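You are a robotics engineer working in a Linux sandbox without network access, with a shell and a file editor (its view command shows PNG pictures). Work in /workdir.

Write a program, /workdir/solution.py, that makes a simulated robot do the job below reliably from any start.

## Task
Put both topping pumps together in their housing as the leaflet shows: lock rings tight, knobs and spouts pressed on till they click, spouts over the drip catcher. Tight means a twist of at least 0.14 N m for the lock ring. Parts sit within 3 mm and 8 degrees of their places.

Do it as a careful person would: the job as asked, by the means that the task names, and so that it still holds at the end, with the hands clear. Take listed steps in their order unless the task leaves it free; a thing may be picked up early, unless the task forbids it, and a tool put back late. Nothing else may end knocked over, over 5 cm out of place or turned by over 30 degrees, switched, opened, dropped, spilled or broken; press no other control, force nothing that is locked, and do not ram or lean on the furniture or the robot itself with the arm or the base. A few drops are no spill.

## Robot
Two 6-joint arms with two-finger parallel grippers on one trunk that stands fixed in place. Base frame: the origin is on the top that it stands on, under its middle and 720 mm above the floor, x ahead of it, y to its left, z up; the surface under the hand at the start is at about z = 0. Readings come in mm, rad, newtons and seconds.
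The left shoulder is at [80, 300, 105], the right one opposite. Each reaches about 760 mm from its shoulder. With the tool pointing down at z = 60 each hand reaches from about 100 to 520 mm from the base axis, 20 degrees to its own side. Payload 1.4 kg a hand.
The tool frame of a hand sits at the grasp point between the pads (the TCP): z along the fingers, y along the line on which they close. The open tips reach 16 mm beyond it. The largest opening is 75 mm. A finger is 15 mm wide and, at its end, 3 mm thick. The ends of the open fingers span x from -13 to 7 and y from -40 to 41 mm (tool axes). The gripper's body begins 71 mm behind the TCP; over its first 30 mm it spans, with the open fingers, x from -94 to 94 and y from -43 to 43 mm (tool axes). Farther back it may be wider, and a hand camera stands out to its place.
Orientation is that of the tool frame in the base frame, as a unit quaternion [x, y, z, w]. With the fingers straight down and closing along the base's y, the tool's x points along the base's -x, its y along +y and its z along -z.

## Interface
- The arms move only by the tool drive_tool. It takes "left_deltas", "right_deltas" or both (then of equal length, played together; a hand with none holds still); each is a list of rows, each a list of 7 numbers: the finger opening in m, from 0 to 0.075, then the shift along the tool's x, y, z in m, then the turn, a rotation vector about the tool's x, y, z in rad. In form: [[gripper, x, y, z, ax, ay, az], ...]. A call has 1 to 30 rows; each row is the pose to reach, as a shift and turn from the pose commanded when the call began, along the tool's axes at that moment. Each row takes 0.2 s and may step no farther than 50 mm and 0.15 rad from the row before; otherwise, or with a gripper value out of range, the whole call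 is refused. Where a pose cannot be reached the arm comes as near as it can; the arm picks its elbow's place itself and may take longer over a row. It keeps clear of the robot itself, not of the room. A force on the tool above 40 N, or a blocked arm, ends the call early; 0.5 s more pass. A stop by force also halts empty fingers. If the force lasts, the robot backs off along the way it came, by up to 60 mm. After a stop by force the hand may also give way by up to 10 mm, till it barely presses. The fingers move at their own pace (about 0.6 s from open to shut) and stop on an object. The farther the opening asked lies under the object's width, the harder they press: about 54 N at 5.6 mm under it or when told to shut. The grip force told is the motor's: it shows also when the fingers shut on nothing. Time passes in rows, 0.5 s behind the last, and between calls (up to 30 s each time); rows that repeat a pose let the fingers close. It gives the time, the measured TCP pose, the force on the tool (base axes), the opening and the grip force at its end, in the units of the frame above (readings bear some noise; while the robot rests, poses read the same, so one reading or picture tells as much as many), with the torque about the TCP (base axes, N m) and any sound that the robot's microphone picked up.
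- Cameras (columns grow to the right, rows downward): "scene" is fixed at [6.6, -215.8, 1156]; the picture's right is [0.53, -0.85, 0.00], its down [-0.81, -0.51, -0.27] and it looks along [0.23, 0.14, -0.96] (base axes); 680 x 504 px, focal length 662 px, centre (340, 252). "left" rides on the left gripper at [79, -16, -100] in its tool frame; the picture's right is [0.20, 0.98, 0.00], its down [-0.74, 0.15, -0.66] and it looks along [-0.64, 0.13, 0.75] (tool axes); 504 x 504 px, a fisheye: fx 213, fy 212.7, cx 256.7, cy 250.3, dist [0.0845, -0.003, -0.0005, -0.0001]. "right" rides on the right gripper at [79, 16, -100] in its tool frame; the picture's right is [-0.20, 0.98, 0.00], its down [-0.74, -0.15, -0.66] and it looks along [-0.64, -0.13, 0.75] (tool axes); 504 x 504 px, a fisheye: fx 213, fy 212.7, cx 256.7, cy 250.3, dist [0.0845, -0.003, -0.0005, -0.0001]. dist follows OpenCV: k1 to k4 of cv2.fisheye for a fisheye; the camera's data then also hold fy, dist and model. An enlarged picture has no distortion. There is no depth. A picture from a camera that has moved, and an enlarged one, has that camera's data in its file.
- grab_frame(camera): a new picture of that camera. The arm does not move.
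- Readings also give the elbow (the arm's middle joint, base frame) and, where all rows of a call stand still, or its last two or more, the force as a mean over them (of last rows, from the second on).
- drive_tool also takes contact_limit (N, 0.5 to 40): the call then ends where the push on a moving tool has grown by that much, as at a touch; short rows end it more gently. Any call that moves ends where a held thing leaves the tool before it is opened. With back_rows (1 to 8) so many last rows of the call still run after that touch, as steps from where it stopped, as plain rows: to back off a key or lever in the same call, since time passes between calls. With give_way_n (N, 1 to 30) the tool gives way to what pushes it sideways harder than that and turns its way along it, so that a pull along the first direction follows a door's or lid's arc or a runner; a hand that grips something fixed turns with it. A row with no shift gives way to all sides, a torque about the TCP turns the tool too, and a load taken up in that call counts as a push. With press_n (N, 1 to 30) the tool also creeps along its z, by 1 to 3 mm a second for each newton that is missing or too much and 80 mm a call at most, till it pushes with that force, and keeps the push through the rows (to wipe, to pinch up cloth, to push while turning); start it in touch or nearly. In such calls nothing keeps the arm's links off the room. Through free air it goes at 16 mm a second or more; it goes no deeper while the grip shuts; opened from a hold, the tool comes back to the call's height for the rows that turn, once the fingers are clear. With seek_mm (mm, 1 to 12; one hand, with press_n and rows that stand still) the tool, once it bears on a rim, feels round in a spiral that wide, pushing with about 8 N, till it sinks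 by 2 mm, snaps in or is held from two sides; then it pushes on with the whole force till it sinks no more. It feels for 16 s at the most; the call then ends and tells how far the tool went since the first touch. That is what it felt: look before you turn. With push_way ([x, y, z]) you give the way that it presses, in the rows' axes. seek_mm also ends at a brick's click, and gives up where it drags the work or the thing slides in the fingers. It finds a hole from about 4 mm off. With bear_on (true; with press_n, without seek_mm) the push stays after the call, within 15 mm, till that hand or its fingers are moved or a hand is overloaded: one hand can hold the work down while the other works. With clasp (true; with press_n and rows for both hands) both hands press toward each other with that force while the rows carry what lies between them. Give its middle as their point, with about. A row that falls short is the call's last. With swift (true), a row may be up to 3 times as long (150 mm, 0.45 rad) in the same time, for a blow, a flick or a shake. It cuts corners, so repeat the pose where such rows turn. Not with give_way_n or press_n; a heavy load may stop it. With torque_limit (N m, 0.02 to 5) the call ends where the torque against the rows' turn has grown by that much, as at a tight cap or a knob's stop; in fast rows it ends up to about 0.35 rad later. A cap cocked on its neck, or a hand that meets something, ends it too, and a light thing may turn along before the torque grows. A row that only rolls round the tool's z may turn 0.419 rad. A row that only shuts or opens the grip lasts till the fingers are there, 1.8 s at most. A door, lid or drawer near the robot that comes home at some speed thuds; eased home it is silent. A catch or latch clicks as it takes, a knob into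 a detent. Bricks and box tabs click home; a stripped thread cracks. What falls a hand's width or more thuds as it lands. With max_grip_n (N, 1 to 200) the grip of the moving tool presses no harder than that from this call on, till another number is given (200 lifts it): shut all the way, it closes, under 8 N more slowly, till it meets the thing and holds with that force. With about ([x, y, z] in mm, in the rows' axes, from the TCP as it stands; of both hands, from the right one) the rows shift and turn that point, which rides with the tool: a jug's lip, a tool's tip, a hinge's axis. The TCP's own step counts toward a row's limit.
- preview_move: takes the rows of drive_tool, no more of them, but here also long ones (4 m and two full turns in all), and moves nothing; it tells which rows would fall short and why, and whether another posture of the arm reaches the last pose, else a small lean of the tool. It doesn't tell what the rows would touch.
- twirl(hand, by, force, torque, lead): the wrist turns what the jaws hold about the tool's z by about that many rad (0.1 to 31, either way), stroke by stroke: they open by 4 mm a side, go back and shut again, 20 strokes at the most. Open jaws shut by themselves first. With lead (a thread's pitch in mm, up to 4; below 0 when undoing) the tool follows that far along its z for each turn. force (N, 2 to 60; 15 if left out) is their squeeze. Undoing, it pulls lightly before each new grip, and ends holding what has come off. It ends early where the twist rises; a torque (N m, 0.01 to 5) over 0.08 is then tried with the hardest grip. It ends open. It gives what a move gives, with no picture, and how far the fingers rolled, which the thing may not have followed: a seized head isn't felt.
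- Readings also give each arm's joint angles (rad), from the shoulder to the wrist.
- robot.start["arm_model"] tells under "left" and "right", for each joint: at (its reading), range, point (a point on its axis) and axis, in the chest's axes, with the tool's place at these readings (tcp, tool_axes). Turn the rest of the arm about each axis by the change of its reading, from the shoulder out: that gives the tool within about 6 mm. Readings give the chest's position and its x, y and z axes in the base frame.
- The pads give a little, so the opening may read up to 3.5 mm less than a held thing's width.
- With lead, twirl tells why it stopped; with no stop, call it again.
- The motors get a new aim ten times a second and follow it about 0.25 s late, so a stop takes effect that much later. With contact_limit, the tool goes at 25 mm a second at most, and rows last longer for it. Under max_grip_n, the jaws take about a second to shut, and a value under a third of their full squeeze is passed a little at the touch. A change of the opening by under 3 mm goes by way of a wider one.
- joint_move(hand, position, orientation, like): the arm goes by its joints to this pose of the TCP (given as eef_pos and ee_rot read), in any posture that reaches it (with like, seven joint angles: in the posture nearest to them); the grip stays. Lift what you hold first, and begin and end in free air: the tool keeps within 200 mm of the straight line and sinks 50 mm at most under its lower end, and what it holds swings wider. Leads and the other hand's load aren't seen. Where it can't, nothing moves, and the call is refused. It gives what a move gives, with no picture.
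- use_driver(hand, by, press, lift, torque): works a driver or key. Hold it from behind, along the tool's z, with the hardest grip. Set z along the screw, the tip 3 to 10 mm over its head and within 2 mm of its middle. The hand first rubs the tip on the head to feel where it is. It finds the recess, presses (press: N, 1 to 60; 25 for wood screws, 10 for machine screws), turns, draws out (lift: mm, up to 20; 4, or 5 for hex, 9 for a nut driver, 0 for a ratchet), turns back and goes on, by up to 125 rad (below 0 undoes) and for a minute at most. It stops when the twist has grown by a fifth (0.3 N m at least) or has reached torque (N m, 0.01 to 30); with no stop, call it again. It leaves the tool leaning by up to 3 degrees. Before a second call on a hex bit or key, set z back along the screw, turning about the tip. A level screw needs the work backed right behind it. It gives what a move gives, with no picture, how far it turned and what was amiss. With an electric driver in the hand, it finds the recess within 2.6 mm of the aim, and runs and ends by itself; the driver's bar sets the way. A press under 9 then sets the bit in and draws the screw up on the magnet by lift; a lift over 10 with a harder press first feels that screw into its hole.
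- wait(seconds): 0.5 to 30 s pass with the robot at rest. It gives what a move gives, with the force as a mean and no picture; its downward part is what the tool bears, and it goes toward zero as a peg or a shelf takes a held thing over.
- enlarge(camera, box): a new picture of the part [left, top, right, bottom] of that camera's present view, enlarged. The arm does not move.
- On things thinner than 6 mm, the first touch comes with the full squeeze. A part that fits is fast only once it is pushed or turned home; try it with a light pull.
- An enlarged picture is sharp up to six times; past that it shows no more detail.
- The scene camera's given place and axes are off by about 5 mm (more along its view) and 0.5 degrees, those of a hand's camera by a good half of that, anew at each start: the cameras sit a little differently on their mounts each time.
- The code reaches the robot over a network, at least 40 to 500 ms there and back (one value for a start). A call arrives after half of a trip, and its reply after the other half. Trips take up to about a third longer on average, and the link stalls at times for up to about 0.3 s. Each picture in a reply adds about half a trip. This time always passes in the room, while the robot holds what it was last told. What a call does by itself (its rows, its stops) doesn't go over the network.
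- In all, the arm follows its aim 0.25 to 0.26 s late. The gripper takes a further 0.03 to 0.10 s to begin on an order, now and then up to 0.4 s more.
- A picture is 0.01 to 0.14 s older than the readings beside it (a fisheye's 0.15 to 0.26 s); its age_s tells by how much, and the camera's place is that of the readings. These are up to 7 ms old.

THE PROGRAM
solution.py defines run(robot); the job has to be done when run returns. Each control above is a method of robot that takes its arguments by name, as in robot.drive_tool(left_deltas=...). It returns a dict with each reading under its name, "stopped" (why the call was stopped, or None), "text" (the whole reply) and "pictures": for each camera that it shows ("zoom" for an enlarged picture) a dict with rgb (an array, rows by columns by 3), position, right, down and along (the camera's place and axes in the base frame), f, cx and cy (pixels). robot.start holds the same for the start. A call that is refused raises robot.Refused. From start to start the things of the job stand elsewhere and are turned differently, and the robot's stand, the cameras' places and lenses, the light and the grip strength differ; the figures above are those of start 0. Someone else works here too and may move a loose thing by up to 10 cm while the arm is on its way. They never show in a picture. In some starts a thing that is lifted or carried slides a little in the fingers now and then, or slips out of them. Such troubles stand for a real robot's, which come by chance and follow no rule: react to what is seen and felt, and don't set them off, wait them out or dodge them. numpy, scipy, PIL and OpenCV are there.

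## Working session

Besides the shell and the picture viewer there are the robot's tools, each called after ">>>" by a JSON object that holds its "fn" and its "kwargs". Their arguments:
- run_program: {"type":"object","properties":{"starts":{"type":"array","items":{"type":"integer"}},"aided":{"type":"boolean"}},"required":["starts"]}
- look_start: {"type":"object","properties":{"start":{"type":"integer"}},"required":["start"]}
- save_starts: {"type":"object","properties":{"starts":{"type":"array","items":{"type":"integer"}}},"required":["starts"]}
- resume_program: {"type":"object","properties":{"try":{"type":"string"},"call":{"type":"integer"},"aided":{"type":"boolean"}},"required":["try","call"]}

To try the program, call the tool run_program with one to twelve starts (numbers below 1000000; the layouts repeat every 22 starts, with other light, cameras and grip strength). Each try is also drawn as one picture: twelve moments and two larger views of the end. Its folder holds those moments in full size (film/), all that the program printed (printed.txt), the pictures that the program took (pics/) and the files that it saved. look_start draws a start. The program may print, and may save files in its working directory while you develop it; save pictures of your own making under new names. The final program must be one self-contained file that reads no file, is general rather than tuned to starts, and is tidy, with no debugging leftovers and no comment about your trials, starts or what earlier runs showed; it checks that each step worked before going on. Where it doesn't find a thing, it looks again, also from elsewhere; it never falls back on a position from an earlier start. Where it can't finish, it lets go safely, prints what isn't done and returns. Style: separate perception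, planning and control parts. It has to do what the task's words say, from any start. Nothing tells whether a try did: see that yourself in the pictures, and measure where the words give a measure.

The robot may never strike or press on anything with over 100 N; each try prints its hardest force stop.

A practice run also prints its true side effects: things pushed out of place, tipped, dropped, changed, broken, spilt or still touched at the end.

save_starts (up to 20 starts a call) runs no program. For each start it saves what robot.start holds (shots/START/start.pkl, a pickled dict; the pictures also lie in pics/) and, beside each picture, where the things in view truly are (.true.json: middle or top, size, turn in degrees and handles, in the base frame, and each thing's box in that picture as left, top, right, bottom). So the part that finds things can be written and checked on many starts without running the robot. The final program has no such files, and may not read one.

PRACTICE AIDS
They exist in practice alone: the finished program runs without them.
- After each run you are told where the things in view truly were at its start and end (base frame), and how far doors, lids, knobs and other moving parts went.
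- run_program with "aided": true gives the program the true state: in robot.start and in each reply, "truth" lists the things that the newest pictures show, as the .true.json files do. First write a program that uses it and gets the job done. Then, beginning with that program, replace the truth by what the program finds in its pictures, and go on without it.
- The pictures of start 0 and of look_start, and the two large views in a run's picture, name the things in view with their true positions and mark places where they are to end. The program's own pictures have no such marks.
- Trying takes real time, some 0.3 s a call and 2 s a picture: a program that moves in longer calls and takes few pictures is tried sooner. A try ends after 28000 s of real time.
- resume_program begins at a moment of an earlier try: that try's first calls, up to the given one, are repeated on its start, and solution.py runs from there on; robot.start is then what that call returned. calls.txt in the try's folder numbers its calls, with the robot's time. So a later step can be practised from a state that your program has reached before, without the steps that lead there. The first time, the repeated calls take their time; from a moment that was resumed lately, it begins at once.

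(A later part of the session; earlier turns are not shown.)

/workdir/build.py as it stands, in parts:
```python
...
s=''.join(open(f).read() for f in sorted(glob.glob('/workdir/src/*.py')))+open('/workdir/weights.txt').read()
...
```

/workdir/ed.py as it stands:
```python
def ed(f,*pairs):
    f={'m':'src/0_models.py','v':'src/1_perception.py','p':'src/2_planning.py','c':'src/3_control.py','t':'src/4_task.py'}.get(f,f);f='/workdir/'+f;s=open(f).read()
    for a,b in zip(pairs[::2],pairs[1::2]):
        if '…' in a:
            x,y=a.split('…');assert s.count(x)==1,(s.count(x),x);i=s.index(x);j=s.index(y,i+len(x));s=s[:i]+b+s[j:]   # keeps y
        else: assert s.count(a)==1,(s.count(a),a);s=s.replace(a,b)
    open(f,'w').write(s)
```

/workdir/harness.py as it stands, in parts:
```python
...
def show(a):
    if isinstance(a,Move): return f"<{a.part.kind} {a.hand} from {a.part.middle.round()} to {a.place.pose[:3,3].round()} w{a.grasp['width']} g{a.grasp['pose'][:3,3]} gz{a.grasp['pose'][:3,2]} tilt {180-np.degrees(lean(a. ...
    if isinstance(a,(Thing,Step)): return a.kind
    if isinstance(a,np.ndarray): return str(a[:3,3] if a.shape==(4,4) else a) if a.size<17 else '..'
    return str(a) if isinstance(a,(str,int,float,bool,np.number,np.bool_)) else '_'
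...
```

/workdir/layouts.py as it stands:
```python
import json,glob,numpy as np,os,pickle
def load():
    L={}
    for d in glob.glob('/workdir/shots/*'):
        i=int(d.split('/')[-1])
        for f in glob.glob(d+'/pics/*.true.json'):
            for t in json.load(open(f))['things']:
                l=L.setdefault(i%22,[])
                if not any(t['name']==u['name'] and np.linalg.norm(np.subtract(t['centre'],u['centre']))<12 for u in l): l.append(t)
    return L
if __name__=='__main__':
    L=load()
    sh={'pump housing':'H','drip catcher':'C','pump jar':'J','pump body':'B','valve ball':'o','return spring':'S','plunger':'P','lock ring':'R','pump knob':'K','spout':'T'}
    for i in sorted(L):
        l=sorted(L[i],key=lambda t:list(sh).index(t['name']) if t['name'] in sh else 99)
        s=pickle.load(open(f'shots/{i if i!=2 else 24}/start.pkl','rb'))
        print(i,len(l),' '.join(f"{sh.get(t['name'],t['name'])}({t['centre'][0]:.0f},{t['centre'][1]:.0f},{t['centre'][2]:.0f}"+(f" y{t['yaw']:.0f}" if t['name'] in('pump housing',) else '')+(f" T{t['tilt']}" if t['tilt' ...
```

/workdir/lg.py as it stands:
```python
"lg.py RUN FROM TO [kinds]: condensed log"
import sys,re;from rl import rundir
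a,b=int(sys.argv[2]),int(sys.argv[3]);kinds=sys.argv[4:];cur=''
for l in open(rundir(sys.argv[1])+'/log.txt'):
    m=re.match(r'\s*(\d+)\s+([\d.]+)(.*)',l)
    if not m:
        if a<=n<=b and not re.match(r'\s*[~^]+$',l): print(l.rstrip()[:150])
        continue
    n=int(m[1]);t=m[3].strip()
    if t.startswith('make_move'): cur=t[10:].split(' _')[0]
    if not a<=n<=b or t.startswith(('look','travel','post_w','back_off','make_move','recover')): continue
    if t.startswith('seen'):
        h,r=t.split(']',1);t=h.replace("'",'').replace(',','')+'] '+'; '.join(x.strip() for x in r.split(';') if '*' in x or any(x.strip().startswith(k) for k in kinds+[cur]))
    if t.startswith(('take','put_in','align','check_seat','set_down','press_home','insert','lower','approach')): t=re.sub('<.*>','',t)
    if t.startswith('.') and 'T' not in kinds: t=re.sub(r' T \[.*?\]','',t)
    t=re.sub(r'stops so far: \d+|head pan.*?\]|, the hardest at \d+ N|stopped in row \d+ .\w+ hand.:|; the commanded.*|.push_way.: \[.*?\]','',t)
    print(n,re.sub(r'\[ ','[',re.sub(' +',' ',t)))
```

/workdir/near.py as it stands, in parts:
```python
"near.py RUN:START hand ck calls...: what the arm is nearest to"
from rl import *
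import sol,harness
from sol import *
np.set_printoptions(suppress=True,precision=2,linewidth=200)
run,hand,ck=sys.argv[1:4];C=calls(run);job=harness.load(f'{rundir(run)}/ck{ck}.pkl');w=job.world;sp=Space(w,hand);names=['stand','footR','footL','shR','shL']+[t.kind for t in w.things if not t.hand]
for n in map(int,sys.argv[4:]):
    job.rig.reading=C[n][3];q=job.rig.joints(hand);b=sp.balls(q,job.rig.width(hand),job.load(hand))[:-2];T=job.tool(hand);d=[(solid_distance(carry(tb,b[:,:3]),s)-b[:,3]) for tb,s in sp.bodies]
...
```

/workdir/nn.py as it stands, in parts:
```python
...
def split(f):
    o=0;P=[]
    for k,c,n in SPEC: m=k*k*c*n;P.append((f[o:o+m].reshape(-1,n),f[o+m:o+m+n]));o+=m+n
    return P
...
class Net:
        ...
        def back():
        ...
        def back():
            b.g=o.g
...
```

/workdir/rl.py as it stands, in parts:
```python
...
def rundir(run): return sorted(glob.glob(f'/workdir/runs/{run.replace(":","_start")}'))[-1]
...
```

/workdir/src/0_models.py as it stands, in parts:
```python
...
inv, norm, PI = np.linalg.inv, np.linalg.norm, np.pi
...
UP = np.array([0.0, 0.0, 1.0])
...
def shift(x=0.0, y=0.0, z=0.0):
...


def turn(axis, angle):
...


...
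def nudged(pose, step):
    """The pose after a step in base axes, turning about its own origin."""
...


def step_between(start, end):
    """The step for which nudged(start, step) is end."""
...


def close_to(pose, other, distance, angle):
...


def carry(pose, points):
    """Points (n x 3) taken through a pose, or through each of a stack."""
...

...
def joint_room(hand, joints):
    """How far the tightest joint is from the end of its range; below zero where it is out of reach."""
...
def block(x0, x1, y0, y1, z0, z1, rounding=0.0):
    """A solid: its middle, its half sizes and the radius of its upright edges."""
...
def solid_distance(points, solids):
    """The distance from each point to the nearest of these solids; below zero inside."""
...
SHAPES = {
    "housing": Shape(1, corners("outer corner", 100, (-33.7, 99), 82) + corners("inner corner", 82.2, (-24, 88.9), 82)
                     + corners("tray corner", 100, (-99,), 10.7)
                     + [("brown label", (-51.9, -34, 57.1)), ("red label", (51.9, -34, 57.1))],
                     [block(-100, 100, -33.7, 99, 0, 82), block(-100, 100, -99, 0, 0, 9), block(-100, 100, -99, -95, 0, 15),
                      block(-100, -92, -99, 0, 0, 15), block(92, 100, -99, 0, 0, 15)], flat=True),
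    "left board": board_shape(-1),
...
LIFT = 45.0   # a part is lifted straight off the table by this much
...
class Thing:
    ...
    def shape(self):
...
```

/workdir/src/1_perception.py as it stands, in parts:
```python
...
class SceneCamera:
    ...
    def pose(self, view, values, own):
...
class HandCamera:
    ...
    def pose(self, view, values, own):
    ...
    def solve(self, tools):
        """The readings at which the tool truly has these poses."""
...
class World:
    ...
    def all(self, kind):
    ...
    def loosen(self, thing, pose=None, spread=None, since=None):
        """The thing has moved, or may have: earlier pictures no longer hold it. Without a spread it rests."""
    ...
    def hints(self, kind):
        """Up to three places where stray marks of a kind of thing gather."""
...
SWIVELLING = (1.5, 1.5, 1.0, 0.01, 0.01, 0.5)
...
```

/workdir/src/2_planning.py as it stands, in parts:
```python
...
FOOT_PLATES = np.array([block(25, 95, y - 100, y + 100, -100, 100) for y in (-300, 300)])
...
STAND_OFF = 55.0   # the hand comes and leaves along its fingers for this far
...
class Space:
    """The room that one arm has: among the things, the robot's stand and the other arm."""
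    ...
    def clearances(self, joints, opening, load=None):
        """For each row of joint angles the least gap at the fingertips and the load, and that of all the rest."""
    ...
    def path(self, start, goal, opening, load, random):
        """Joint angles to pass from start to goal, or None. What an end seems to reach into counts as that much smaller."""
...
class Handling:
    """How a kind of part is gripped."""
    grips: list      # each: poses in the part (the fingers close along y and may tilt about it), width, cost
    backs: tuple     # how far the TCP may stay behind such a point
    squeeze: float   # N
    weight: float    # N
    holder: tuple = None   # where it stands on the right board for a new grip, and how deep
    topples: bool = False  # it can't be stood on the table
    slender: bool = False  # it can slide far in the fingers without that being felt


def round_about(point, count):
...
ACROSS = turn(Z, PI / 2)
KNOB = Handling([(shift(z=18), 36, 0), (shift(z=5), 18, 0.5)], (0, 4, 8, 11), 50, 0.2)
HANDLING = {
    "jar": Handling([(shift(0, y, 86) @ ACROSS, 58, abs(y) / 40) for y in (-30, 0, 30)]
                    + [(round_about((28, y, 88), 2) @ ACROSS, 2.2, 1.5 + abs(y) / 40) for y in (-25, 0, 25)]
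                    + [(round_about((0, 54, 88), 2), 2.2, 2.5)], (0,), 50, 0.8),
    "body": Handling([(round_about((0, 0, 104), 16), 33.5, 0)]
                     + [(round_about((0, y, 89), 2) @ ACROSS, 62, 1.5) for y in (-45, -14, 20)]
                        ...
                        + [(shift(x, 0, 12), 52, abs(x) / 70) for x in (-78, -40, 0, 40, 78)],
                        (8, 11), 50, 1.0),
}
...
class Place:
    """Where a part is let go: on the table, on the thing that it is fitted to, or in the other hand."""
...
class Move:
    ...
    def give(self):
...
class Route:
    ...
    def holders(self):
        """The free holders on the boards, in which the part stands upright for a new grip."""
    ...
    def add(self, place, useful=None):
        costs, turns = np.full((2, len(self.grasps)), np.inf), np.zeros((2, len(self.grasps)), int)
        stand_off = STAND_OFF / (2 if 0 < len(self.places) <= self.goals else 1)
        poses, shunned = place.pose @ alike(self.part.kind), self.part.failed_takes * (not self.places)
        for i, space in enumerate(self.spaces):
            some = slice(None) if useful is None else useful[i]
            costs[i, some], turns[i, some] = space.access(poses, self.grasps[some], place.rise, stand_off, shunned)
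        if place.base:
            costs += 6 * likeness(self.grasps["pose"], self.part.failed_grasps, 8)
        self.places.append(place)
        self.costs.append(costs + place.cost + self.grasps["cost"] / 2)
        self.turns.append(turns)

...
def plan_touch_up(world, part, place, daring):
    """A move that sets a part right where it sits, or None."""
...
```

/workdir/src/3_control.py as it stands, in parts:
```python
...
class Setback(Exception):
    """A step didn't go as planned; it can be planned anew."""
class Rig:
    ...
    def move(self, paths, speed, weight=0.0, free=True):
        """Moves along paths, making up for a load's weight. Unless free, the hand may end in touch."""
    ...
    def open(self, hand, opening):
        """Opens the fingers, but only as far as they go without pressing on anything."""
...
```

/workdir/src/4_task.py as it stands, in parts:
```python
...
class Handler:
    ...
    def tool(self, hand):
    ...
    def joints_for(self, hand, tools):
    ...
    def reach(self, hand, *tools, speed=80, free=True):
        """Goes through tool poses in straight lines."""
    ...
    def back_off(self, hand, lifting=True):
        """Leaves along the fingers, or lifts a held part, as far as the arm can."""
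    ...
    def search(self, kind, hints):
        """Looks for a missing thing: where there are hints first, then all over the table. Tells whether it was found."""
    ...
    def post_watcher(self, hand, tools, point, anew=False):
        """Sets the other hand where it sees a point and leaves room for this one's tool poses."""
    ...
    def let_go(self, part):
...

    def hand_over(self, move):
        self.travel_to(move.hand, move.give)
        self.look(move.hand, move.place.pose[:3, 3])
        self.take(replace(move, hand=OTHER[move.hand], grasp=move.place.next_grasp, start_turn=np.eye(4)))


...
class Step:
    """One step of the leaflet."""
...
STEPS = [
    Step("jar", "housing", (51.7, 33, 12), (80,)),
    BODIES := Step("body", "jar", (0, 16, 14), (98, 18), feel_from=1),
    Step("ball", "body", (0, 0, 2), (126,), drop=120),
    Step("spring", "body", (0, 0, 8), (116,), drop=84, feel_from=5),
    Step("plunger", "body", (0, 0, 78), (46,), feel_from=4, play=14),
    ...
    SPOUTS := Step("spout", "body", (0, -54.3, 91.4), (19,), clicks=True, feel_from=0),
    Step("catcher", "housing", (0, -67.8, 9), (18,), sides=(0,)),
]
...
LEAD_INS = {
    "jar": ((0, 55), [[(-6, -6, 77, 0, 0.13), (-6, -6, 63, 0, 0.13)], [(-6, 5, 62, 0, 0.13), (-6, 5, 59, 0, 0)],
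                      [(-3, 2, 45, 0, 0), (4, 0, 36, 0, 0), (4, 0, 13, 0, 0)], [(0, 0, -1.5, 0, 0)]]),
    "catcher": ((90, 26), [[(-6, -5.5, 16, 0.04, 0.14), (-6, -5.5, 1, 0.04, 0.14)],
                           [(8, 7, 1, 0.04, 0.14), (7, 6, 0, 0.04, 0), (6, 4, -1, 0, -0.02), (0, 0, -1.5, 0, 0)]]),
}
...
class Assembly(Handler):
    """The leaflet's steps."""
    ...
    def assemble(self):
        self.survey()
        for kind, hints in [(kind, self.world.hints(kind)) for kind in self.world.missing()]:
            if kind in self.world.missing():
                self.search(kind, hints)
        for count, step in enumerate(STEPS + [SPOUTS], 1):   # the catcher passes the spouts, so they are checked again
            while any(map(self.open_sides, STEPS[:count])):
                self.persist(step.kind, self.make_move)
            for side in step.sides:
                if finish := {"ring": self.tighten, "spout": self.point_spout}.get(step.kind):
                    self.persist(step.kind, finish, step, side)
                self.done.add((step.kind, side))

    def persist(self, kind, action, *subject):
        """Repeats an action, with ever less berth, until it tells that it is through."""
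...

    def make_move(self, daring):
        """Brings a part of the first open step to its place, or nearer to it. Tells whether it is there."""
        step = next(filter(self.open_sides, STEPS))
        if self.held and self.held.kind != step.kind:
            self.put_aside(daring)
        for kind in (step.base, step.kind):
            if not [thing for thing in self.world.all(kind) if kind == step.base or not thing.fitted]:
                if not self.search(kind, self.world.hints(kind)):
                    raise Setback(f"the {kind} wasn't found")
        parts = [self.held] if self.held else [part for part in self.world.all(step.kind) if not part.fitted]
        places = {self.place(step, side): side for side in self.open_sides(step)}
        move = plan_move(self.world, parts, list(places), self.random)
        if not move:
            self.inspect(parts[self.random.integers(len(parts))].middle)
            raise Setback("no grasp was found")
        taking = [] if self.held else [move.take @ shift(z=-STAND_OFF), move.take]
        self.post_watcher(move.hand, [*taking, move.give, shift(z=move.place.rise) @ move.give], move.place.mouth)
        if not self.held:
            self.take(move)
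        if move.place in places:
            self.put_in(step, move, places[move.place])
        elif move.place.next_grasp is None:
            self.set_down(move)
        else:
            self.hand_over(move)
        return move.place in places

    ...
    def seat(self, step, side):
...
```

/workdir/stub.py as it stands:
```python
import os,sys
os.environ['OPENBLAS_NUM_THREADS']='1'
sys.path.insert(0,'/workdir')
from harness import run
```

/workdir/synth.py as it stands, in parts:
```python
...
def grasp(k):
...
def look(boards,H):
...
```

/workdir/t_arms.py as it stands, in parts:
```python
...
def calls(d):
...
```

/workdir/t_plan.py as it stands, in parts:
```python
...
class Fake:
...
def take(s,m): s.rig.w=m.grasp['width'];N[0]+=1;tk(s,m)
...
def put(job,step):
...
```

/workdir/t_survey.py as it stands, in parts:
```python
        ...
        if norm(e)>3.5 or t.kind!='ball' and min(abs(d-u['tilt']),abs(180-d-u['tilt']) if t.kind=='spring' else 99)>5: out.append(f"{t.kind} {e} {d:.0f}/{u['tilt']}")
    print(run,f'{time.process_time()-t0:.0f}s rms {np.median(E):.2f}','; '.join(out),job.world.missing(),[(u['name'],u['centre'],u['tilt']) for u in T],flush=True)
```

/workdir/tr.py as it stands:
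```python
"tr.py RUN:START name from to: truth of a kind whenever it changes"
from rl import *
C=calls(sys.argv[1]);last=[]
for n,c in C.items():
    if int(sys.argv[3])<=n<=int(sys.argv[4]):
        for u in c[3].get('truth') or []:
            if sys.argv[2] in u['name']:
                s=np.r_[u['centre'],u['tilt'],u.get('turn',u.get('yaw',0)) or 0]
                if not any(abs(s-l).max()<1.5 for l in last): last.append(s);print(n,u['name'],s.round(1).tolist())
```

```bash
cd /workdir; python3 lg.py 027:193 365 405 spout | cut -c1-170; python3 tr.py 027:193 "spout" 260 465 | head -30; python3 - <<'E'
import layouts,numpy as np
from sol import *
L=layouts.load()
for i in sorted(L):
    h=[t for t in L[i] if t['name']=='pump housing'][0]
    P=shift(*h['centre'][:2])@turn(Z,np.radians(h['yaw']))@shift(0,-67.8,9)
    print(i,h['centre'][:2],h['yaw'],round(float(solid_distance(carry(P,SHAPES['catcher'].hull),FOOT_PLATES).min())),end=' | ')
E
```

```text
365 seen [s17 r5 l8 l30] red knob [-0.2 -2.9 1.3] 0/0
365 SETBACK the catcher wasn't seen where it had been
365 plan <catcher right from [191. -107. 50.] to [447. -40. 9.] w39.0 g[18. 4.6 19.9] gz[0. 0.2 -1. ] tilt 30/10> 32.5s
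366 . l 10 [400.2 93. 206. ] F [-1.6 -0.1 -2.2] w 50.6
366 take 
366 approach 
367 . r 20 [181.8 -100.1 120.6] F [-1.3 0.2 1. ] w 49.8
368 seen [r40] ball [0.3 2.2 2. ] 0/0
369 . r 6 [208.3 -91.7 75.5] F [-1.4 -1.8 4.3] w 49.8
370 seen [r32] ball [0.5 2.3 2.1] 0/0; red knob [-0.1 -2.8 1.4] 0/0
371 . r 1 {'max_grip_n': 50} [208.7 -90.8 75.8] F [-1.6 -1.1 2.7] w 38.1
372 . r 6 [210.3 -91.1 116.9] F [-0.7 0.6 -1.1] w 38.1
372 put_in catcher 0
373 . r 30 [506.7 -54.1 126.4] F [-4.1 -2. -2.4] w 38.1
374 . r 12 [463.5 -55.8 52. ] F [3.7 1.1 -0.3] w 38.1
374 slip_in catcher <catcher right from [191. -107. 50.] to [447. -40. 9.] w39.0 g[18. 4.6 19.9] gz[0. 0.2 -1. ] tilt 29/11>
374 align 18.0
377 seen [s10 l12 r1] ball [0.3 2.2 2.1] 0/0; *catcher [-0.6 -0.2 -0.3] 0/1 ev 1.5
377 align 18.0
380 seen [s10 l12 r1] ball [0.3 2.2 2.1] 0/0; *catcher [0.4 -0.5 -0.5] 0/1 ev 1.6
380 align 18.0
383 seen [s10 l11 r2] ball [0.3 2.2 2.1] 0/0; *catcher [0.4 -0.6 -0.6] 0/1 ev 1.5
383 align 18.0
386 seen [s10 l14 r3] ball [0.3 2.2 2.1] 0/0; *catcher [0.4 -0.5 -0.5] 0/1 ev 1.7
386 SETBACK it didn't go in
389 seen [s10 l11 r1] ball [0.3 2.2 2.1] 0/0; *catcher [0.4 -0.5 -0.5] 0/1 ev 1.7
389 check_seat body 0 _
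389 SETBACK GIVEUP catcher
389 point_spout spout -1
389 inspect [412.3 -91.6 146. ]
390 . l 17 [330.6 25.9 283.5] F [1.1 0.1 0.5] w 50.6
394 seen [s4 r1 l12 l41] ball [0.3 2.2 2.1] 0/0; *catcher [0.4 -0.6 -0.5] 0/1 ev 0.0
394 inspect [412.7 -92. 144.6]
395 . l 12 [365.4 16. 294.4] F [-0.6 0.7 -1.2] w 50.6
399 seen [s11 r0 l9 l31] *catcher [0.4 -0.6 -0.5] 0/1 ev 0.0
399 inspect [412.8 -92.6 144.6]
400 . l 12 [335.7 19.8 262.6] F [-1. 0. -0.4] w 50.6
404 seen [s4 r0 l9 l35] *catcher [1. -0.6 0.7] 0/1 ev 0.2
404 SETBACK the spout wasn't seen well
404 point_spout spout -1
404 inspect [412.9 -93.7 144.5]
405 . l 10 [333.8 7.3 303.3] F [0.2 0.5 0.9] w 50.6
260 spout [427.0, 10.0, 145.0, 0.0, 87.0]
0 [303.0, -25.0] -90.0 144 | 1 [303.0, -125.0] -90.0 114 | 2 [303.0, 175.0] -90.0 114 | 3 [253.0, -175.0] -90.0 64 | 4 [325.0, -212.0] -94.0 130 | 5 [305.0, -206.0] 89.0 250 | 6 [303.0, -225.0] -90.0 114 | 7 [287.0, 184.0] 93.0 229 | 8 [319.0, -223.0] -10.0 119 | 9 [303.0, -225.0] -90.0 114 | 10 [322.0, 75.0] -90.0 138 | 11 [303.0, -125.0] -90.0 114 | 12 [179.0, -133.0] -88.0 -7 | 13 [306.0, -66.0] -96.0 122 | 14 [298.0, 70.0] 171.0 131 | 15 [382.0, 55.0] -89.0 200 | 16 [303.0, -225.0] -90.0 114 | 17 [389.0, -39.0] 87.0 339 | 18 [302.0, -232.0] -90.0 113 | 19 [388.0, -228.0] 7.0 209 | 20 [303.0, 25.0] -90.0 144 | 21 [317.0, 169.0] -89.0 127 | 
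```

```bash
cd /workdir; cat t_plan.py; cat ed.py; cat build.py | head -30
```

```text
"t_plan.py RUN:START..: offline, the whole job with a fake robot from the last checkpoint (env FROM=kind skips ahead)"
import os;os.environ['OPENBLAS_NUM_THREADS']='1'
import sys,glob,pickle,time,harness as H,sol;from sol import *
from rl import rundir
class Fake:
    class Refused(Exception): pass
    n=0;t=0;truth=[]
def drive(s,rows,**o):
    s.reading=dict(s.reading)
    for h,q in rows.items():
        T=tool_pose(h,np.vstack([s.aim[h],q]));d=to_step(inv(T[:-1])@T[1:]);assert norm(d[:,:3],axis=1).max()<50 and norm(d[:,3:],axis=1).max()<.15
        s.aim[h]=q[-1];s.reading[h+'_joint angles']=np.insert(mirrored(h,q[-1])+[0,0,0,0,PI/2,0],2,0);s.reading[h+'_width']=s.opening[h] or s.w
    H.W.n+=1;H.W.t+=.8+.2*len(q)
Rig.drive=drive;Assembly.look=lambda *a,**k:[];sol.support_for=lambda *a:9;Assembly.survey=lambda s:None;sol.joint_give=lambda h,q,f:0*q
tk=Assembly.take;N=[0]
def take(s,m): s.rig.w=m.grasp['width'];N[0]+=1;tk(s,m)
Assembly.take=take;sd=Assembly.set_down;ho=Assembly.hand_over;Assembly.setbacks=0
def set_down(s,m): sd(s,m);m.part.pose=m.place.pose@m.end_turn@shift(*np.random.normal(0,1,3)*(abs(m.place.pose[Z,:3])<.5));S.append('H'if m.place.base else 't')
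def hand_over(s,m): m.part.pose=m.place.pose;ho(s,m);S.append('X')
Assembly.set_down=set_down;Assembly.hand_over=hand_over
def stroke(s,h,q,tw,feel=False):
    s.k=getattr(s,'k',0)+len(q)*ARC_STEP;r=s.k>13;s.p=getattr(s,'p',0)+r;s.arc=len(q)
    if s.p==2: s.k=s.p=0
    return (0,True) if r else (len(q)*ARC_STEP,False)
Assembly.stroke=stroke;Assembly.press_home=lambda s,m:None;Assembly.search=lambda *a:False;sol.print=lambda *a:S.append(a[0].split(': ')[1][:8])
H.CFG={};H.checkpoint=lambda j:None;H.VF=open('/dev/null','wb');H.dump_view=lambda *a:None;H.instrument();Assembly.PATIENCE=4
def put(job,step):
    if job.held: job.held.hand=None
    for side in job.open_sides(step):
        for t in [t for t in job.world.all(step.kind) if not t.fitted][:1]: job.world.forget(t)
        t=Thing(step.kind,job.seat(step,side),fitted=True);job.world.admit(t);job.fitted[step.kind,side]=t
ONLY=os.environ.get('ONLY')
if __name__=='__main__':
 for run in sys.argv[1:]:
    d=rundir(run);H.W=Fake();H.W.start=pickle.load(open(f'{d}/calls.pkl','rb'))[3];H.LOG=open(f'/tmp/plan_{run[4:]}.txt','w')
    job=H.JOB=H.load((max if run[:3]=='019' else min)(glob.glob(f'{d}/ck*'),key=os.path.getmtime));t0=time.process_time();out=[]
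    for t in job.world.things: t.__dict__={**Thing(t.kind,t.pose).__dict__,**t.__dict__,'failed_grasps':()}
    job.world.views=[]
    for step in STEPS:
        N[0]=0;S=[];t1=time.process_time();k=step.kind[:3]
        if ONLY and step.kind.split()[-1] not in ONLY: put(job,step);continue
        try:
            while job.open_sides(step): job.persist(step.kind,job.make_move)
            if step.kind=='ring':
                for side in step.sides: job.persist('ring',job.tighten,step,side);k+=f'/{job.arc}'
        except Setback as e:
            k=k.upper()+'FAIL';H.Saver(open(f'/tmp/fail_{run[4:]}_{step.kind[:3]}.pkl','wb')).dump(job);put(job,step)
        if S or 'FAIL' in k: out.append(f"{k}:{','.join(S)}"+f'({time.process_time()-t1:.0f}s)'*(time.process_time()-t1>20))
    print(run,f'L{int(run[4:])%22}',' '.join(out),flush=True)
def ed(f,*pairs):
    f={'m':'src/0_models.py','v':'src/1_perception.py','p':'src/2_planning.py','c':'src/3_control.py','t':'src/4_task.py'}.get(f,f);f='/workdir/'+f;s=open(f).read()
    for a,b in zip(pairs[::2],pairs[1::2]):
        if '…' in a:
            x,y=a.split('…');assert s.count(x)==1,(s.count(x),x);i=s.index(x);j=s.index(y,i+len(x));s=s[:i]+b+s[j:]   # keeps y
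        else: assert s.count(a)==1,(s.count(a),a);s=s.replace(a,b)
    open(f,'w').write(s)
"build.py [weights.npy] -> sol.py (whole program)"
import sys,glob,lzma,base64,os,numpy as np,textwrap
if len(sys.argv)>1:
    import nn
    out=b'';P=nn.split(np.load(sys.argv[1]));del P[24];k=float(sys.argv[2]) if len(sys.argv)>2 else 7
    for i,(w,b) in enumerate(P):
        fine=k*(5 if i in(0,23,24,25) else 2.5 if i in(1,2,3,20,21,22) else 1);s=np.maximum(np.sqrt((w*w).mean(0))/fine,abs(w).max(0)/127).astype('<f4')+1e-12
        out+=s.tobytes()+b.astype('<f4').tobytes()+np.round(w/s).astype('i1').tobytes()
    t=base64.b64encode(lzma.compress(out,filters=[dict(id=lzma.FILTER_LZMA2,preset=9,lc=0,lp=0,pb=0,dict_size=1<<20)])).decode()
    open('/workdir/weights.txt','w').write('# The detector\'s weights, layer by layer: scales and biases as floats, then the weights as bytes.\nWEIGHTS = """\n'+'\n'.join(t[i:i+120] for i in range(0,len(t),120))+'\n"""\n')
s=''.join(open(f).read() for f in sorted(glob.glob('/workdir/src/*.py')))+open('/workdir/weights.txt').read()
open('/workdir/sol.py','w').write(s);print('sol.py',len(s))
```

```bash
cd /workdir; cat > e.py <<'E'
from ed import ed
ed('m','''                     [block(-100, 100, -33.7, 99, 0, 82), block(-100, 100, -99, 0, 0, 9), block(-100, 100, -99, -95, 0, 15),
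                      block(-100, -92, -99, 0, 0, 15), block(92, 100, -99, 0, 0, 15)], flat=True),''',
'''                     [block(-100, 100, *rest) for rest in ((-33.7, 99, 0, 55), (-33.7, -24, 0, 82), (88.9, 99, 0, 82),
                                                           (-99, 0, 0, 9), (-99, -95, 0, 15))]
                     + [block(side * x, side * 100, *rest) for side in (-1, 1)
                        for x, *rest in ((82.2, -33.7, 99, 0, 82), (92, -99, 0, 0, 15))], flat=True),''')
ed('p','''    slender: bool = False  # it can slide far in the fingers without that being felt
''','''    slender: bool = False  # it can slide far in the fingers without that being felt
    exit: float = STAND_OFF / 2   # how far the fingers must be able to draw back at its place
''','''HANDLING = {
''','''HANDLING = {
    "housing": Handling([(round_about((x, y, 77), 2), 10, 0) for x in (-40, 0, 40) for y in (-28.9, 94)]
                        + [(round_about((x, 33, 77), 2) @ ACROSS, 18, 1) for x in (-91, 91)], (0,), 50, 0.0),
''','''                        (8, 11), 50, 1.0),''','''                        (8, 11), 50, 1.0, exit=15),''',
'''        stand_off = STAND_OFF / (2 if 0 < len(self.places) <= self.goals else 1)
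''','''        stand_off = HANDLING[self.part.kind].exit if 0 < len(self.places) <= self.goals else STAND_OFF
''','''def way_out(part):…def plan_set_down''','''def away_from_feet(hull):
    """The gap between these points and the arms' foot plates, and the level direction in which it grows most."""
    ways = round_about((0, 0, 0), 8)[:, :3, X]
    return solid_distance(hull, FOOT_PLATES).min(), max(ways, key=lambda way: solid_distance(hull + 18 * way, FOOT_PLATES).min())


def way_out(part):
    """How far a part is slid and then lifted to come free. By an arm's foot plate it could catch, and there is little room."""
    hull = carry(part.pose, part.shape.hull)
    hull = hull[hull[:, Z] < max(25, hull[:, Z].min() + 1)]
    gap, way = away_from_feet(hull)
    cramped = gap < 40 and hull[:, Z].min() < 4 and HANDLING[part.kind].weight < 0.7
    return 14 * way * (gap < 20) + UP * (14 if cramped else part.lift)


''')
ed('t','''(0, -67.8, 9), (18,), sides=(0,)),''','''(0, -67.8, 9), (14,), sides=(0,)),''',
'''    Step("catcher", "housing"''','''    CATCHER := Step("catcher", "housing"''',
'''[[(-6, -5.5, 16, 0.04, 0.14)''','''[[(-6, -5.5, 10, 0.04, 0.14)''',
'''        for count, step in enumerate(STEPS''','''        self.persist("housing", self.set_housing)
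        for count, step in enumerate(STEPS''',
'''    def make_move(self, daring):''','''    def set_housing(self, daring):
        """Draws the housing a little way if its tray reaches under an arm's foot. Tells whether the tray is free."""
        if not (self.world.all("housing") or self.search("housing", self.world.hints("housing"))):
            raise Setback("it wasn't found")
        housing = self.world.all("housing")[0]
        gap, way = away_from_feet(carry(self.seat(CATCHER, 0), SHAPES["catcher"].hull))
        if gap < 9:
            housing.lift = 0.0
            self.touch_up(housing, Place(shift(*(17 - gap) * way) @ housing.pose, 0.0), None, daring)
        return gap >= 9

    def make_move(self, daring):''',
'''        if not (move := plan_touch_up(self.world, spout, place, daring)):…    def tighten''','''        self.touch_up(spout, place, SWIVELLING, daring)
        return False

''','''    def hand_over(self, move):''','''    def touch_up(self, part, place, spread, daring):
        """Slides or swivels a part where it stands. The soft arm aims beyond by as much as friction holds it back."""
        if not (move := plan_touch_up(self.world, part, place, daring)):
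            raise Setback("no grasp was found")
        self.post_watcher(move.hand, [move.take, move.give], part.middle)
        self.take(move)
        aim = move.give
        try:
            for _ in range(4):
                self.reach(move.hand, aim, speed=25, free=False)
                aim = nudged(aim, step_between(self.tool(move.hand), move.give))
                if close_to(self.tool(move.hand), move.give, 5, 0.05):
                    break
        finally:
            self.let_go(part)
            self.world.loosen(part, spread=spread)
        self.back_off(move.hand)
        self.look(move.hand, part.middle)

    def hand_over(self, move):''')
E
python3 e.py; python3 build.py; cat > t_ease.py <<'E'
"t_ease.py RUN:START..: catcher plan and lead-in room with everything else fitted"
from t_plan import *
np.set_printoptions(precision=1)
for run in sys.argv[1:]:
    d=rundir(run);H.W=Fake();H.W.start=pickle.load(open(f'{d}/calls.pkl','rb'))[3];H.LOG=open(f'/tmp/plan_{run[4:]}.txt','w')
    job=H.JOB=H.load((max if run[:3]=='019' else min)(glob.glob(f'{d}/ck*'),key=os.path.getmtime))
    for t in job.world.things: t.__dict__={**Thing(t.kind,t.pose).__dict__,**t.__dict__,'failed_grasps':()}
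    job.world.views=[];import t_plan;t_plan.S=[]
    job.persist('housing',job.set_housing)
    for step in STEPS[:-1]: put(job,step)
    def slip_in(s,step,move):
        hand,place,space=move.hand,move.place,Space(s.world,move.hand);corner,legs=LEAD_INS['catcher'];out=[]
        for sg in [(x,y) for x in(-1,1) for y in(-1,1)]:
          for share in (1,.6,.35):
            x,y,z,dx,dy=(np.minimum(legs[0]+legs[1],[3,3,100,1,1])*[*sg,1,*sg]).T;pivot=place.pose@shift(*np.multiply(corner,sg))
            j=space.model.solve(pivot@shift(x,y,z)@turn(X,-share*dy)@turn(Y,share*dx)@inv(pivot)@move.give)
            if joint_room(hand,j).min()>0: out.append((share,round((space.clearances(j,move.part.width)+np.c_[[8,3]]).min())))
        print(run,f'L{int(run[4:])%22}',t_plan.S,H.show(move)[9:].replace('from','').split(' to ')[-1],hand,np.ravel(space.clearances(space.model.solve(move.give)[None],move.part.width)),{sh:max([r for a,r in out if a==sh],default=None) for sh in(1,.6,.35)},f'{time.process_time()-t0:.0f}s',flush=True)
    Assembly.slip_in=slip_in;t0=time.process_time()
    try: job.persist('catcher',job.make_move)
    except Setback as e: print(run,e,t_plan.S)
E
ls -d runs/019* runs/025* runs/024* | tr '\n' ' '; python3 t_ease.py 027:193 027:210
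```

```text
sol.py 524765
runs/019_start100 runs/019_start101 runs/019_start103 runs/019_start104 runs/019_start106 runs/019_start107 runs/019_start109 runs/019_start89 runs/019_start90 runs/019_start92 runs/019_start95 runs/019_start96 runs/024_start157 runs/024_start160 runs/024_start163 runs/024_start164 runs/024_start167 runs/024_start168 runs/024_start169 runs/024_start171 runs/025_start156 runs/025_start158 runs/025_start161 runs/025_start165 runs/025_start172 runs/025_start173 runs/025_start174 runs/025_start175 027:193 L17 [] [447. -41.   9.] w39.0 g[ 18. -13.  20.] gz[ 0.  0. -1.] tilt 0/0> right [5.  2.4] {1: -4, 0.6: 0, 0.35: 3} 3s
027:210 L12 [] [ 136. -136.    9.] w39.0 g[18.  -4.6 19.9] gz[-0.  -0.2 -1. ] tilt 10/10> right [ 4.3 13. ] {1: 3, 0.6: 9, 0.35: 11} 4s
```

```bash
cd /workdir; (python3 t_ease.py 024:157 024:160 024:163 024:164 024:167 024:168 024:169 021:132 023:133 023:137 & python3 t_ease.py 025:156 025:158 025:161 025:165 025:172 025:173 025:174 025:175 021:140 023:148; wait) 2>&1 | cut -c1-200
```

```text
025:156 L2 [] [239. 176.   9.] w39.0 g[18.  -9.2 22.3] gz[-0.  -0.3 -0.9] tilt 20/20> right [6.6 7.3] {1: 8, 0.6: 10, 0.35: 10} 3s
024:157 L3 [] [ 186. -175.    9.] w39.0 g[36.  -9.2 22.3] gz[-0.  -0.3 -0.9] tilt 20/20> right [6.6 0.7] {1: 4, 0.6: 1, 0.35: 0} 3s
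024:160 L6 ['t'] [ 236. -225.    9.] w39.0 g[72.  -4.1 22.8] gz[-0.  -0.2 -1. ] tilt 10/10> left [1.3 5.6] {1: 8, 0.6: 6, 0.35: 5} 3s
025:158 L4 ['t'] [ 243. -211.    9.] w39.0 g[72.  -4.1 22.8] gz[-0.  -0.2 -1. ] tilt 10/10> left [1.3 5.6] {1: 8, 0.6: 6, 0.35: 5} 8s
024:163 L9 ['t'] [ 239. -226.    9.] w39.0 g[72.  -4.1 22.8] gz[-0.  -0.2 -1. ] tilt 10/10> left [1.3 5.6] {1: 8, 0.6: 6, 0.35: 5} 6s
024:164 L10 [] [254.  76.   9.] w39.0 g[18.  -4.6 19.9] gz[-0.  -0.2 -1. ] tilt 10/10> right [ 4.3 13. ] {1: 11, 0.6: 11, 0.35: 11} 3s
024:167 L13 [] [247. -56.   9.] w39.0 g[18.  -2.2 22.3] gz[-0.  -0.3 -0.9] tilt 20/20> right [ 6.6 13.3] {1: 13, 0.6: 13, 0.35: 13} 4s
024:168 L14 ['t'] [311. 135.   9.] w39.0 g[-18.   -4.6  19.9] gz[-0.  -0.2 -1. ] tilt 10/10> left [4.3 9.5] {1: 11, 0.6: 11, 0.35: 11} 7s
024:169 L15 [] [320.  52.   9.] w39.0 g[36.  -2.2 22.3] gz[-0.  -0.3 -0.9] tilt 20/20> right [6.6 0.7] {1: 4, 0.6: 1, 0.35: 0} 1s
021:132 L0 [] [239. -23.   9.] w39.0 g[18.  -2.2 22.3] gz[-0.  -0.3 -0.9] tilt 20/20> right [ 6.6 13.3] {1: 13, 0.6: 13, 0.35: 13} 5s
023:133 L1 ['t'] [ 236. -129.    9.] w39.0 g[18.  -2.2 22.3] gz[-0.  -0.3 -0.9] tilt 20/20> right [ 6.6 13.3] {1: 13, 0.6: 13, 0.35: 13} 4s
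023:137 L5 ['t'] [ 377. -206.    9.] w39.0 g[18.  -4.6 19.9] gz[-0.  -0.2 -1. ] tilt 10/10> right [ 4.3 13. ] {1: 11, 0.6: 11, 0.35: 11} 2s
025:161 L7 ['t', 'there is', 'there is'] [355. 183.   9.] w39.0 g[  0.  -11.1  22.8] gz[-0.  -0.2 -1. ] tilt 10/10> left [7.3 3.3] {1: 6, 0.6: 4, 0.35: 4} 27s
025:165 L11 ['t'] [ 229. -125.    9.] w39.0 g[18.  -2.2 22.3] gz[-0.  -0.3 -0.9] tilt 20/20> right [ 6.6 13.3] {1: 13, 0.6: 13, 0.35: 13} 2s
025:172 L18 ['t'] [ 223. -231.    9.] w39.0 g[72.  -4.1 22.8] gz[-0.  -0.2 -1. ] tilt 10/10> left [1.3 5.6] {1: 8, 0.6: 6, 0.35: 5} 4s
025:173 L19 ['t'] [ 408. -294.    9.] w39.0 g[18.  -4.6 19.9] gz[-0.  -0.2 -1. ] tilt 10/10> right [ 4.3 13. ] {1: 11, 0.6: 11, 0.35: 11} 8s
025:174 L20 [] [235.  26.   9.] w39.0 g[18.  -4.6 19.9] gz[-0.  -0.2 -1. ] tilt 10/10> right [ 4.3 13. ] {1: 11, 0.6: 11, 0.35: 11} 2s
025:175 L21 [] [249. 167.   9.] w39.0 g[18.  -9.2 22.3] gz[-0.  -0.3 -0.9] tilt 20/20> right [ 6.6 14.4] {1: 12, 0.6: 13, 0.35: 13} 3s
021:140 L8 ['t'] [ 302. -288.    9.] w39.0 g[18.  -4.6 19.9] gz[-0.  -0.2 -1. ] tilt 10/10> right [ 4.3 13. ] {1: 11, 0.6: 11, 0.35: 11} 4s
023:148 L16 ['t'] [ 235. -224.    9.] w39.0 g[72.  -4.1 22.8] gz[-0.  -0.2 -1. ] tilt 10/10> left [1.3 5.6] {1: 8, 0.6: 6, 0.35: 5} 4s
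```

```bash
cd /workdir; grep "SETBACK\|plan <" runs/027_start210/log.txt | tail -22 | cut -c1-200
```

```text
 336  477.8  plan <catcher right from [ 106. -146.   56.] to [310. 113.   8.] w38.2 g[ 0.  -2.4 25.3] gz[ 0.1 -0.2 -1. ] tilt 11/15> 16.6s
 354  520.2  plan <catcher left from [313. 115.  17.] to [351. 109.   8.] w39.0 g[ -0.  -14.4  19.9] gz[ 0.   0.2 -1. ] tilt 10/10> 2.2s
 375  549.3  plan <catcher right from [352. 110.  17.] to [ 115. -136.    9.] w39.0 g[ 0.   1.9 22.8] gz[-0.  -0.2 -1. ] tilt 10/10> 8.6s
 395  599.2     SETBACK the catcher slid in the fingers
 400  604.8  plan <catcher right from [ 113. -132.   45.] to [330. 105.   8.] w38.2 g[-4.   2.2 25.4] gz[ 0.2 -0.2 -1. ] tilt 10/17> 9.4s
 411  634.0     SETBACK stopped in row 3 (right hand): the arm was blocked (upper arm on something outside); the commanded pose is now the measured one
 411  634.0  plan <catcher right from [328. 109.  84.] to [317. 118.   8.] w38.2 g[-3.   0.6 28.5] gz[ 0.1 -0.1 -1. ] tilt 12/10> 9.3s
 432  662.6  plan <catcher left from [316. 120.  17.] to [ 115. -136.    9.] w39.0 g[-0.  6. 23.] gz[ 0.  0. -1.] tilt 0/0> 10.7s
 494  755.7    SETBACK it didn't go in
 496  755.7 SETBACK GIVEUP catcher
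 496  755.7  SETBACK the spout wasn't seen well
 498  760.1  SETBACK the spout wasn't seen well
 498  760.1  SETBACK the spout wasn't seen well
 498  760.1  SETBACK the spout wasn't seen well
 498  760.1  SETBACK the spout wasn't seen well
 498  760.1 SETBACK GIVEUP spout
 498  760.1  SETBACK the spout wasn't seen well
 498  760.1  SETBACK the spout wasn't seen well
 498  760.1  SETBACK the spout wasn't seen well
 498  760.1  SETBACK the spout wasn't seen well
 498  760.1  SETBACK the spout wasn't seen well
 498  760.1 SETBACK GIVEUP spout
```

```bash
cd /workdir; python3 lg.py 027:210 400 416 | cut -c1-170; python3 near.py 027:210 right 400 $(seq 401 412) | cut -c1-250 | uniq -f1; python3 rl.py 027:210 404 405 -n -s=0.8
```

```text
400 . r 4 [112.6 -121.5 83.6] F [1.1 0.2 -3. ] w 38.1 
400 plan <catcher right from [113. -132. 45.] to [330. 105. 8.] w38.2 g[-4. 2.2 25.4] gz[0.2 -0.2 -1. ] tilt 10/17> 9.4s
401 . l 16 [369.7 238.2 91.4] F [-0.1 -0.8 0.4] w 50.3 
401 set_down 
402 . r 30 [294.4 84.1 172.4] F [0.6 2. 0.1] w 38.1 
403 . r 6 [316.3 113.8 84.5] F [-0.9 -0.9 -0.8] w 38.1 
403 lower 45.0 -1.5
403 align 45.0
406 seen [s13 l4 r10] *catcher [1.9 1.9 1.5] 6/9 ev 4.0
407 . r 5 [319.1 117.5 106.5] F [-2.9 -5.4 -0.6] w 38.1 the right upper arm leant on something, up to 24 N | 
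410 seen [s12 l10 r12] plunger [2.3 -1.9 0.8] 0/0; *catcher [1.9 0.9 0.6] 4/5; jar [-3. -0.5 0.6] 0/0; body [-3.7 -0.7 -1.4] 0/1 ev 4.3
411 . r 4 [316.1 117.3 108.7] F [-0.3 1.4 0.5] w 38.1 the arm was blocked (upper arm on something outside)
411 SETBACK the arm was blocked (upper arm on something outside)
411 plan <catcher right from [328. 109. 84.] to [317. 118. 8.] w38.2 g[-3. 0.6 28.5] gz[0.1 -0.1 -1. ] tilt 12/10> 9.3s
412 . l 7 [342.9 301.5 86.3] F [-0.2 0.2 -0.7] w 50.3 the right upper arm leant on something, up to 6 N | hardest press of base, trunk or arm so far: 42 N | 
412 set_down 
413 . r 11 [313.7 124.7 71.6] F [-0.7 -1.7 -1.4] w 38.1 the right upper arm leant on something, up to 13 N | hardest press of base, trunk or arm so far: 42 N | 
413 lower 45.0 -1.5
413 align 45.0
416 seen [s10 l7 r10] plunger [2.2 -2. 0.8] 0/0; *catcher [0.7 0.7 -0.4] 1/1; jar [-3.1 -0.6 0.7] 0/0; body [-3.8 -0.7 -0.4] 0/0; spout [-3.3 -1.7 0.1] 1/0 ev 5.2
401 [ 119. -132.   83.] q [ 1.73 -0.39  2.36  1.18  0.23 -1.57] room 0.36 T [0.04, -0.03, 0.02] ('housing', -2, [27.0, 69.0, 11.0]) ('stand', 0, [-52.0, -79.0, -166.0]) ('spout', 2, [-6.0, -31.0, -78.0]) ('spout', 4, [-6.0, 31.0, -78.0]) self 65.0
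402 [299.  73. 168.] q [ 1.2   0.42  1.22  1.17  0.22 -1.39] room 0.37 T [-0.06, 0.08, 0.03] ('spout', 41, [46.0, 308.0, -197.0]) ('body', 43, [24.0, 89.0, 6.0]) ('jar', 48, [24.0, 89.0, 6.0]) ('shR', 49, [46.0, 308.0, -197.0]) self 87.0
403 [322. 103.  79.] q [ 1.18  0.69  1.12  1.11  0.22 -1.39] room 0.42 T [-0.02, -0.01, -0.03] ('spout', 9, [52.0, 315.0, -221.0]) ('left board', 41, [-24.0, 74.0, 1.0]) ('shR', 47, [52.0, 315.0, -221.0]) ('housing', 49, [24.0, 89.0, 6.0]) self 89.0Traceback (most recent call last):
  File "/workdir/near.py", line 8, in <module>
    job.rig.reading=C[n][3];q=job.rig.joints(hand);b=sp.balls(q,job.rig.width(hand),job.load(hand))[:-2];T=job.tool(hand);d=[(solid_distance(carry(tb,b[:,:3]),s)-b[:,3]) for tb,s in sp.bodies]
                              ~~~~~~~~~~~~~~^^^^^^
  File "/workdir/sol.py", line 1665, in joints
    return mirrored(hand, np.delete(self.reading[f"{hand}_joint angles"], 2) - [0, 0, 0, 0, PI / 2, 0])
                                    ~~~~~~~~~~~~^^^^^^^^^^^^^^^^^^^^^^^^
KeyError: 'right_joint angles'
```

```bash
cd /workdir; cat > e.py <<'E'
from ed import ed
ed('m','''    stopovers: tuple = ()        # the places where it is planned to get a new grip
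''','''    stopovers: tuple = ()        # the places where it is planned to get a new grip
    origins: tuple = ()          # those where it has lain, to put it back if nothing else works
''')
ed('p','''*part.stopovers, *self.holders()]:''','''*part.stopovers, *part.origins, *self.holders()]:''')
ed('t','''            x, y, z = way_out(part)
''','''            x, y, z = way_out(part)
            part.origins = (Place(shift(x, y) @ part.pose, cost=15),) if part.lift == LIFT else part.origins
''','''            if not close_to(inv(part.in_hand), move.grasp["pose"], 6, 0.15):
''','''            _, room = Space(self.world, hand).clearances(self.joints_for(hand, move.give[None]), part.width)
            if room < -9 or not close_to(inv(part.in_hand), move.grasp["pose"], 6, 0.15):
''')
E
python3 e.py; sed -n '/def align/,/def height/p' src/4_task.py
```

```text
    def align(self, move, height):
        """Brings the held part, by sight, right over its place."""
        part, hand = move.part, move.hand
        for _ in range(4):
            self.look_at_load(move)
            _, room = Space(self.world, hand).clearances(self.joints_for(hand, move.give[None]), part.width)
            if room < -9 or not close_to(inv(part.in_hand), move.grasp["pose"], 6, 0.15):
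                raise Setback(f"the {part.kind} slid in the fingers")
            wanted = shift(z=height) @ move.give
            if close_to(part.pose, wanted @ part.in_hand, 3.5, 0.05):
                return
            if not close_to(self.tool(hand), wanted, 25 + HEADROOM / 2, 0.3):
                raise Setback("the place has moved")
            self.reach(hand, wanted)

    def height(self, move):
```

```bash
cd /workdir; cp ema.npy ema_h.npy; python3 build.py ema_h.npy; cat sol.py stub.py > solution.py; echo '{"patience":8,"skip":1,"turns":[0,1]}' > cfg.json; timeout 400 python3 t_plan.py 025:174 | cut -c1-300
```

```text
sol.py 524793
Traceback (most recent call last):
  File "/workdir/t_plan.py", line 45, in <module>
    for side in step.sides: job.persist('ring',job.tighten,step,side);k+=f'/{job.arc}'
                            ~~~~~~~~~~~^^^^^^^^^^^^^^^^^^^^^^^^^^^^^^
  File "/workdir/harness.py", line 103, in persist
    try: return f(s,kind,*a)
                ~^^^^^^^^^^^
  File "/workdir/sol.py", line 2221, in persist
    if action(*subject, daring=min(spent // 2, 3)):
       ~~~~~~^^^^^^^^^^^^^^^^^^^^^^^^^^^^^^^^^^^^^
  File "/workdir/harness.py", line 74, in g
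    try: r=f(self,*a,**k)
           ~^^^^^^^^^^^^^
  File "/workdir/sol.py", line 2428, in tighten
    turned, resisted = self.stroke(hand, joints, TWIST, short=resisted, feel=spinning)
                       ~~~~~~~~~~~^^^^^^^^^^^^^^^^^^^^^^^^^^^^^^^^^^^^^^^^^^^^^^^^^^^^
  File "/workdir/harness.py", line 74, in g
    try: r=f(self,*a,**k)
           ~^^^^^^^^^^^^^
TypeError: stroke() got an unexpected keyword argument 'short'
```

```bash
cd /workdir; sed -i 's/def stroke(s,h,q,tw,feel=False)/def stroke(s,h,q,tw,short=False,feel=False)/' t_plan.py; timeout 500 python3 t_plan.py 025:174 | cut -c1-300
```

```text
025:174 L20 bod:H spo:X
```

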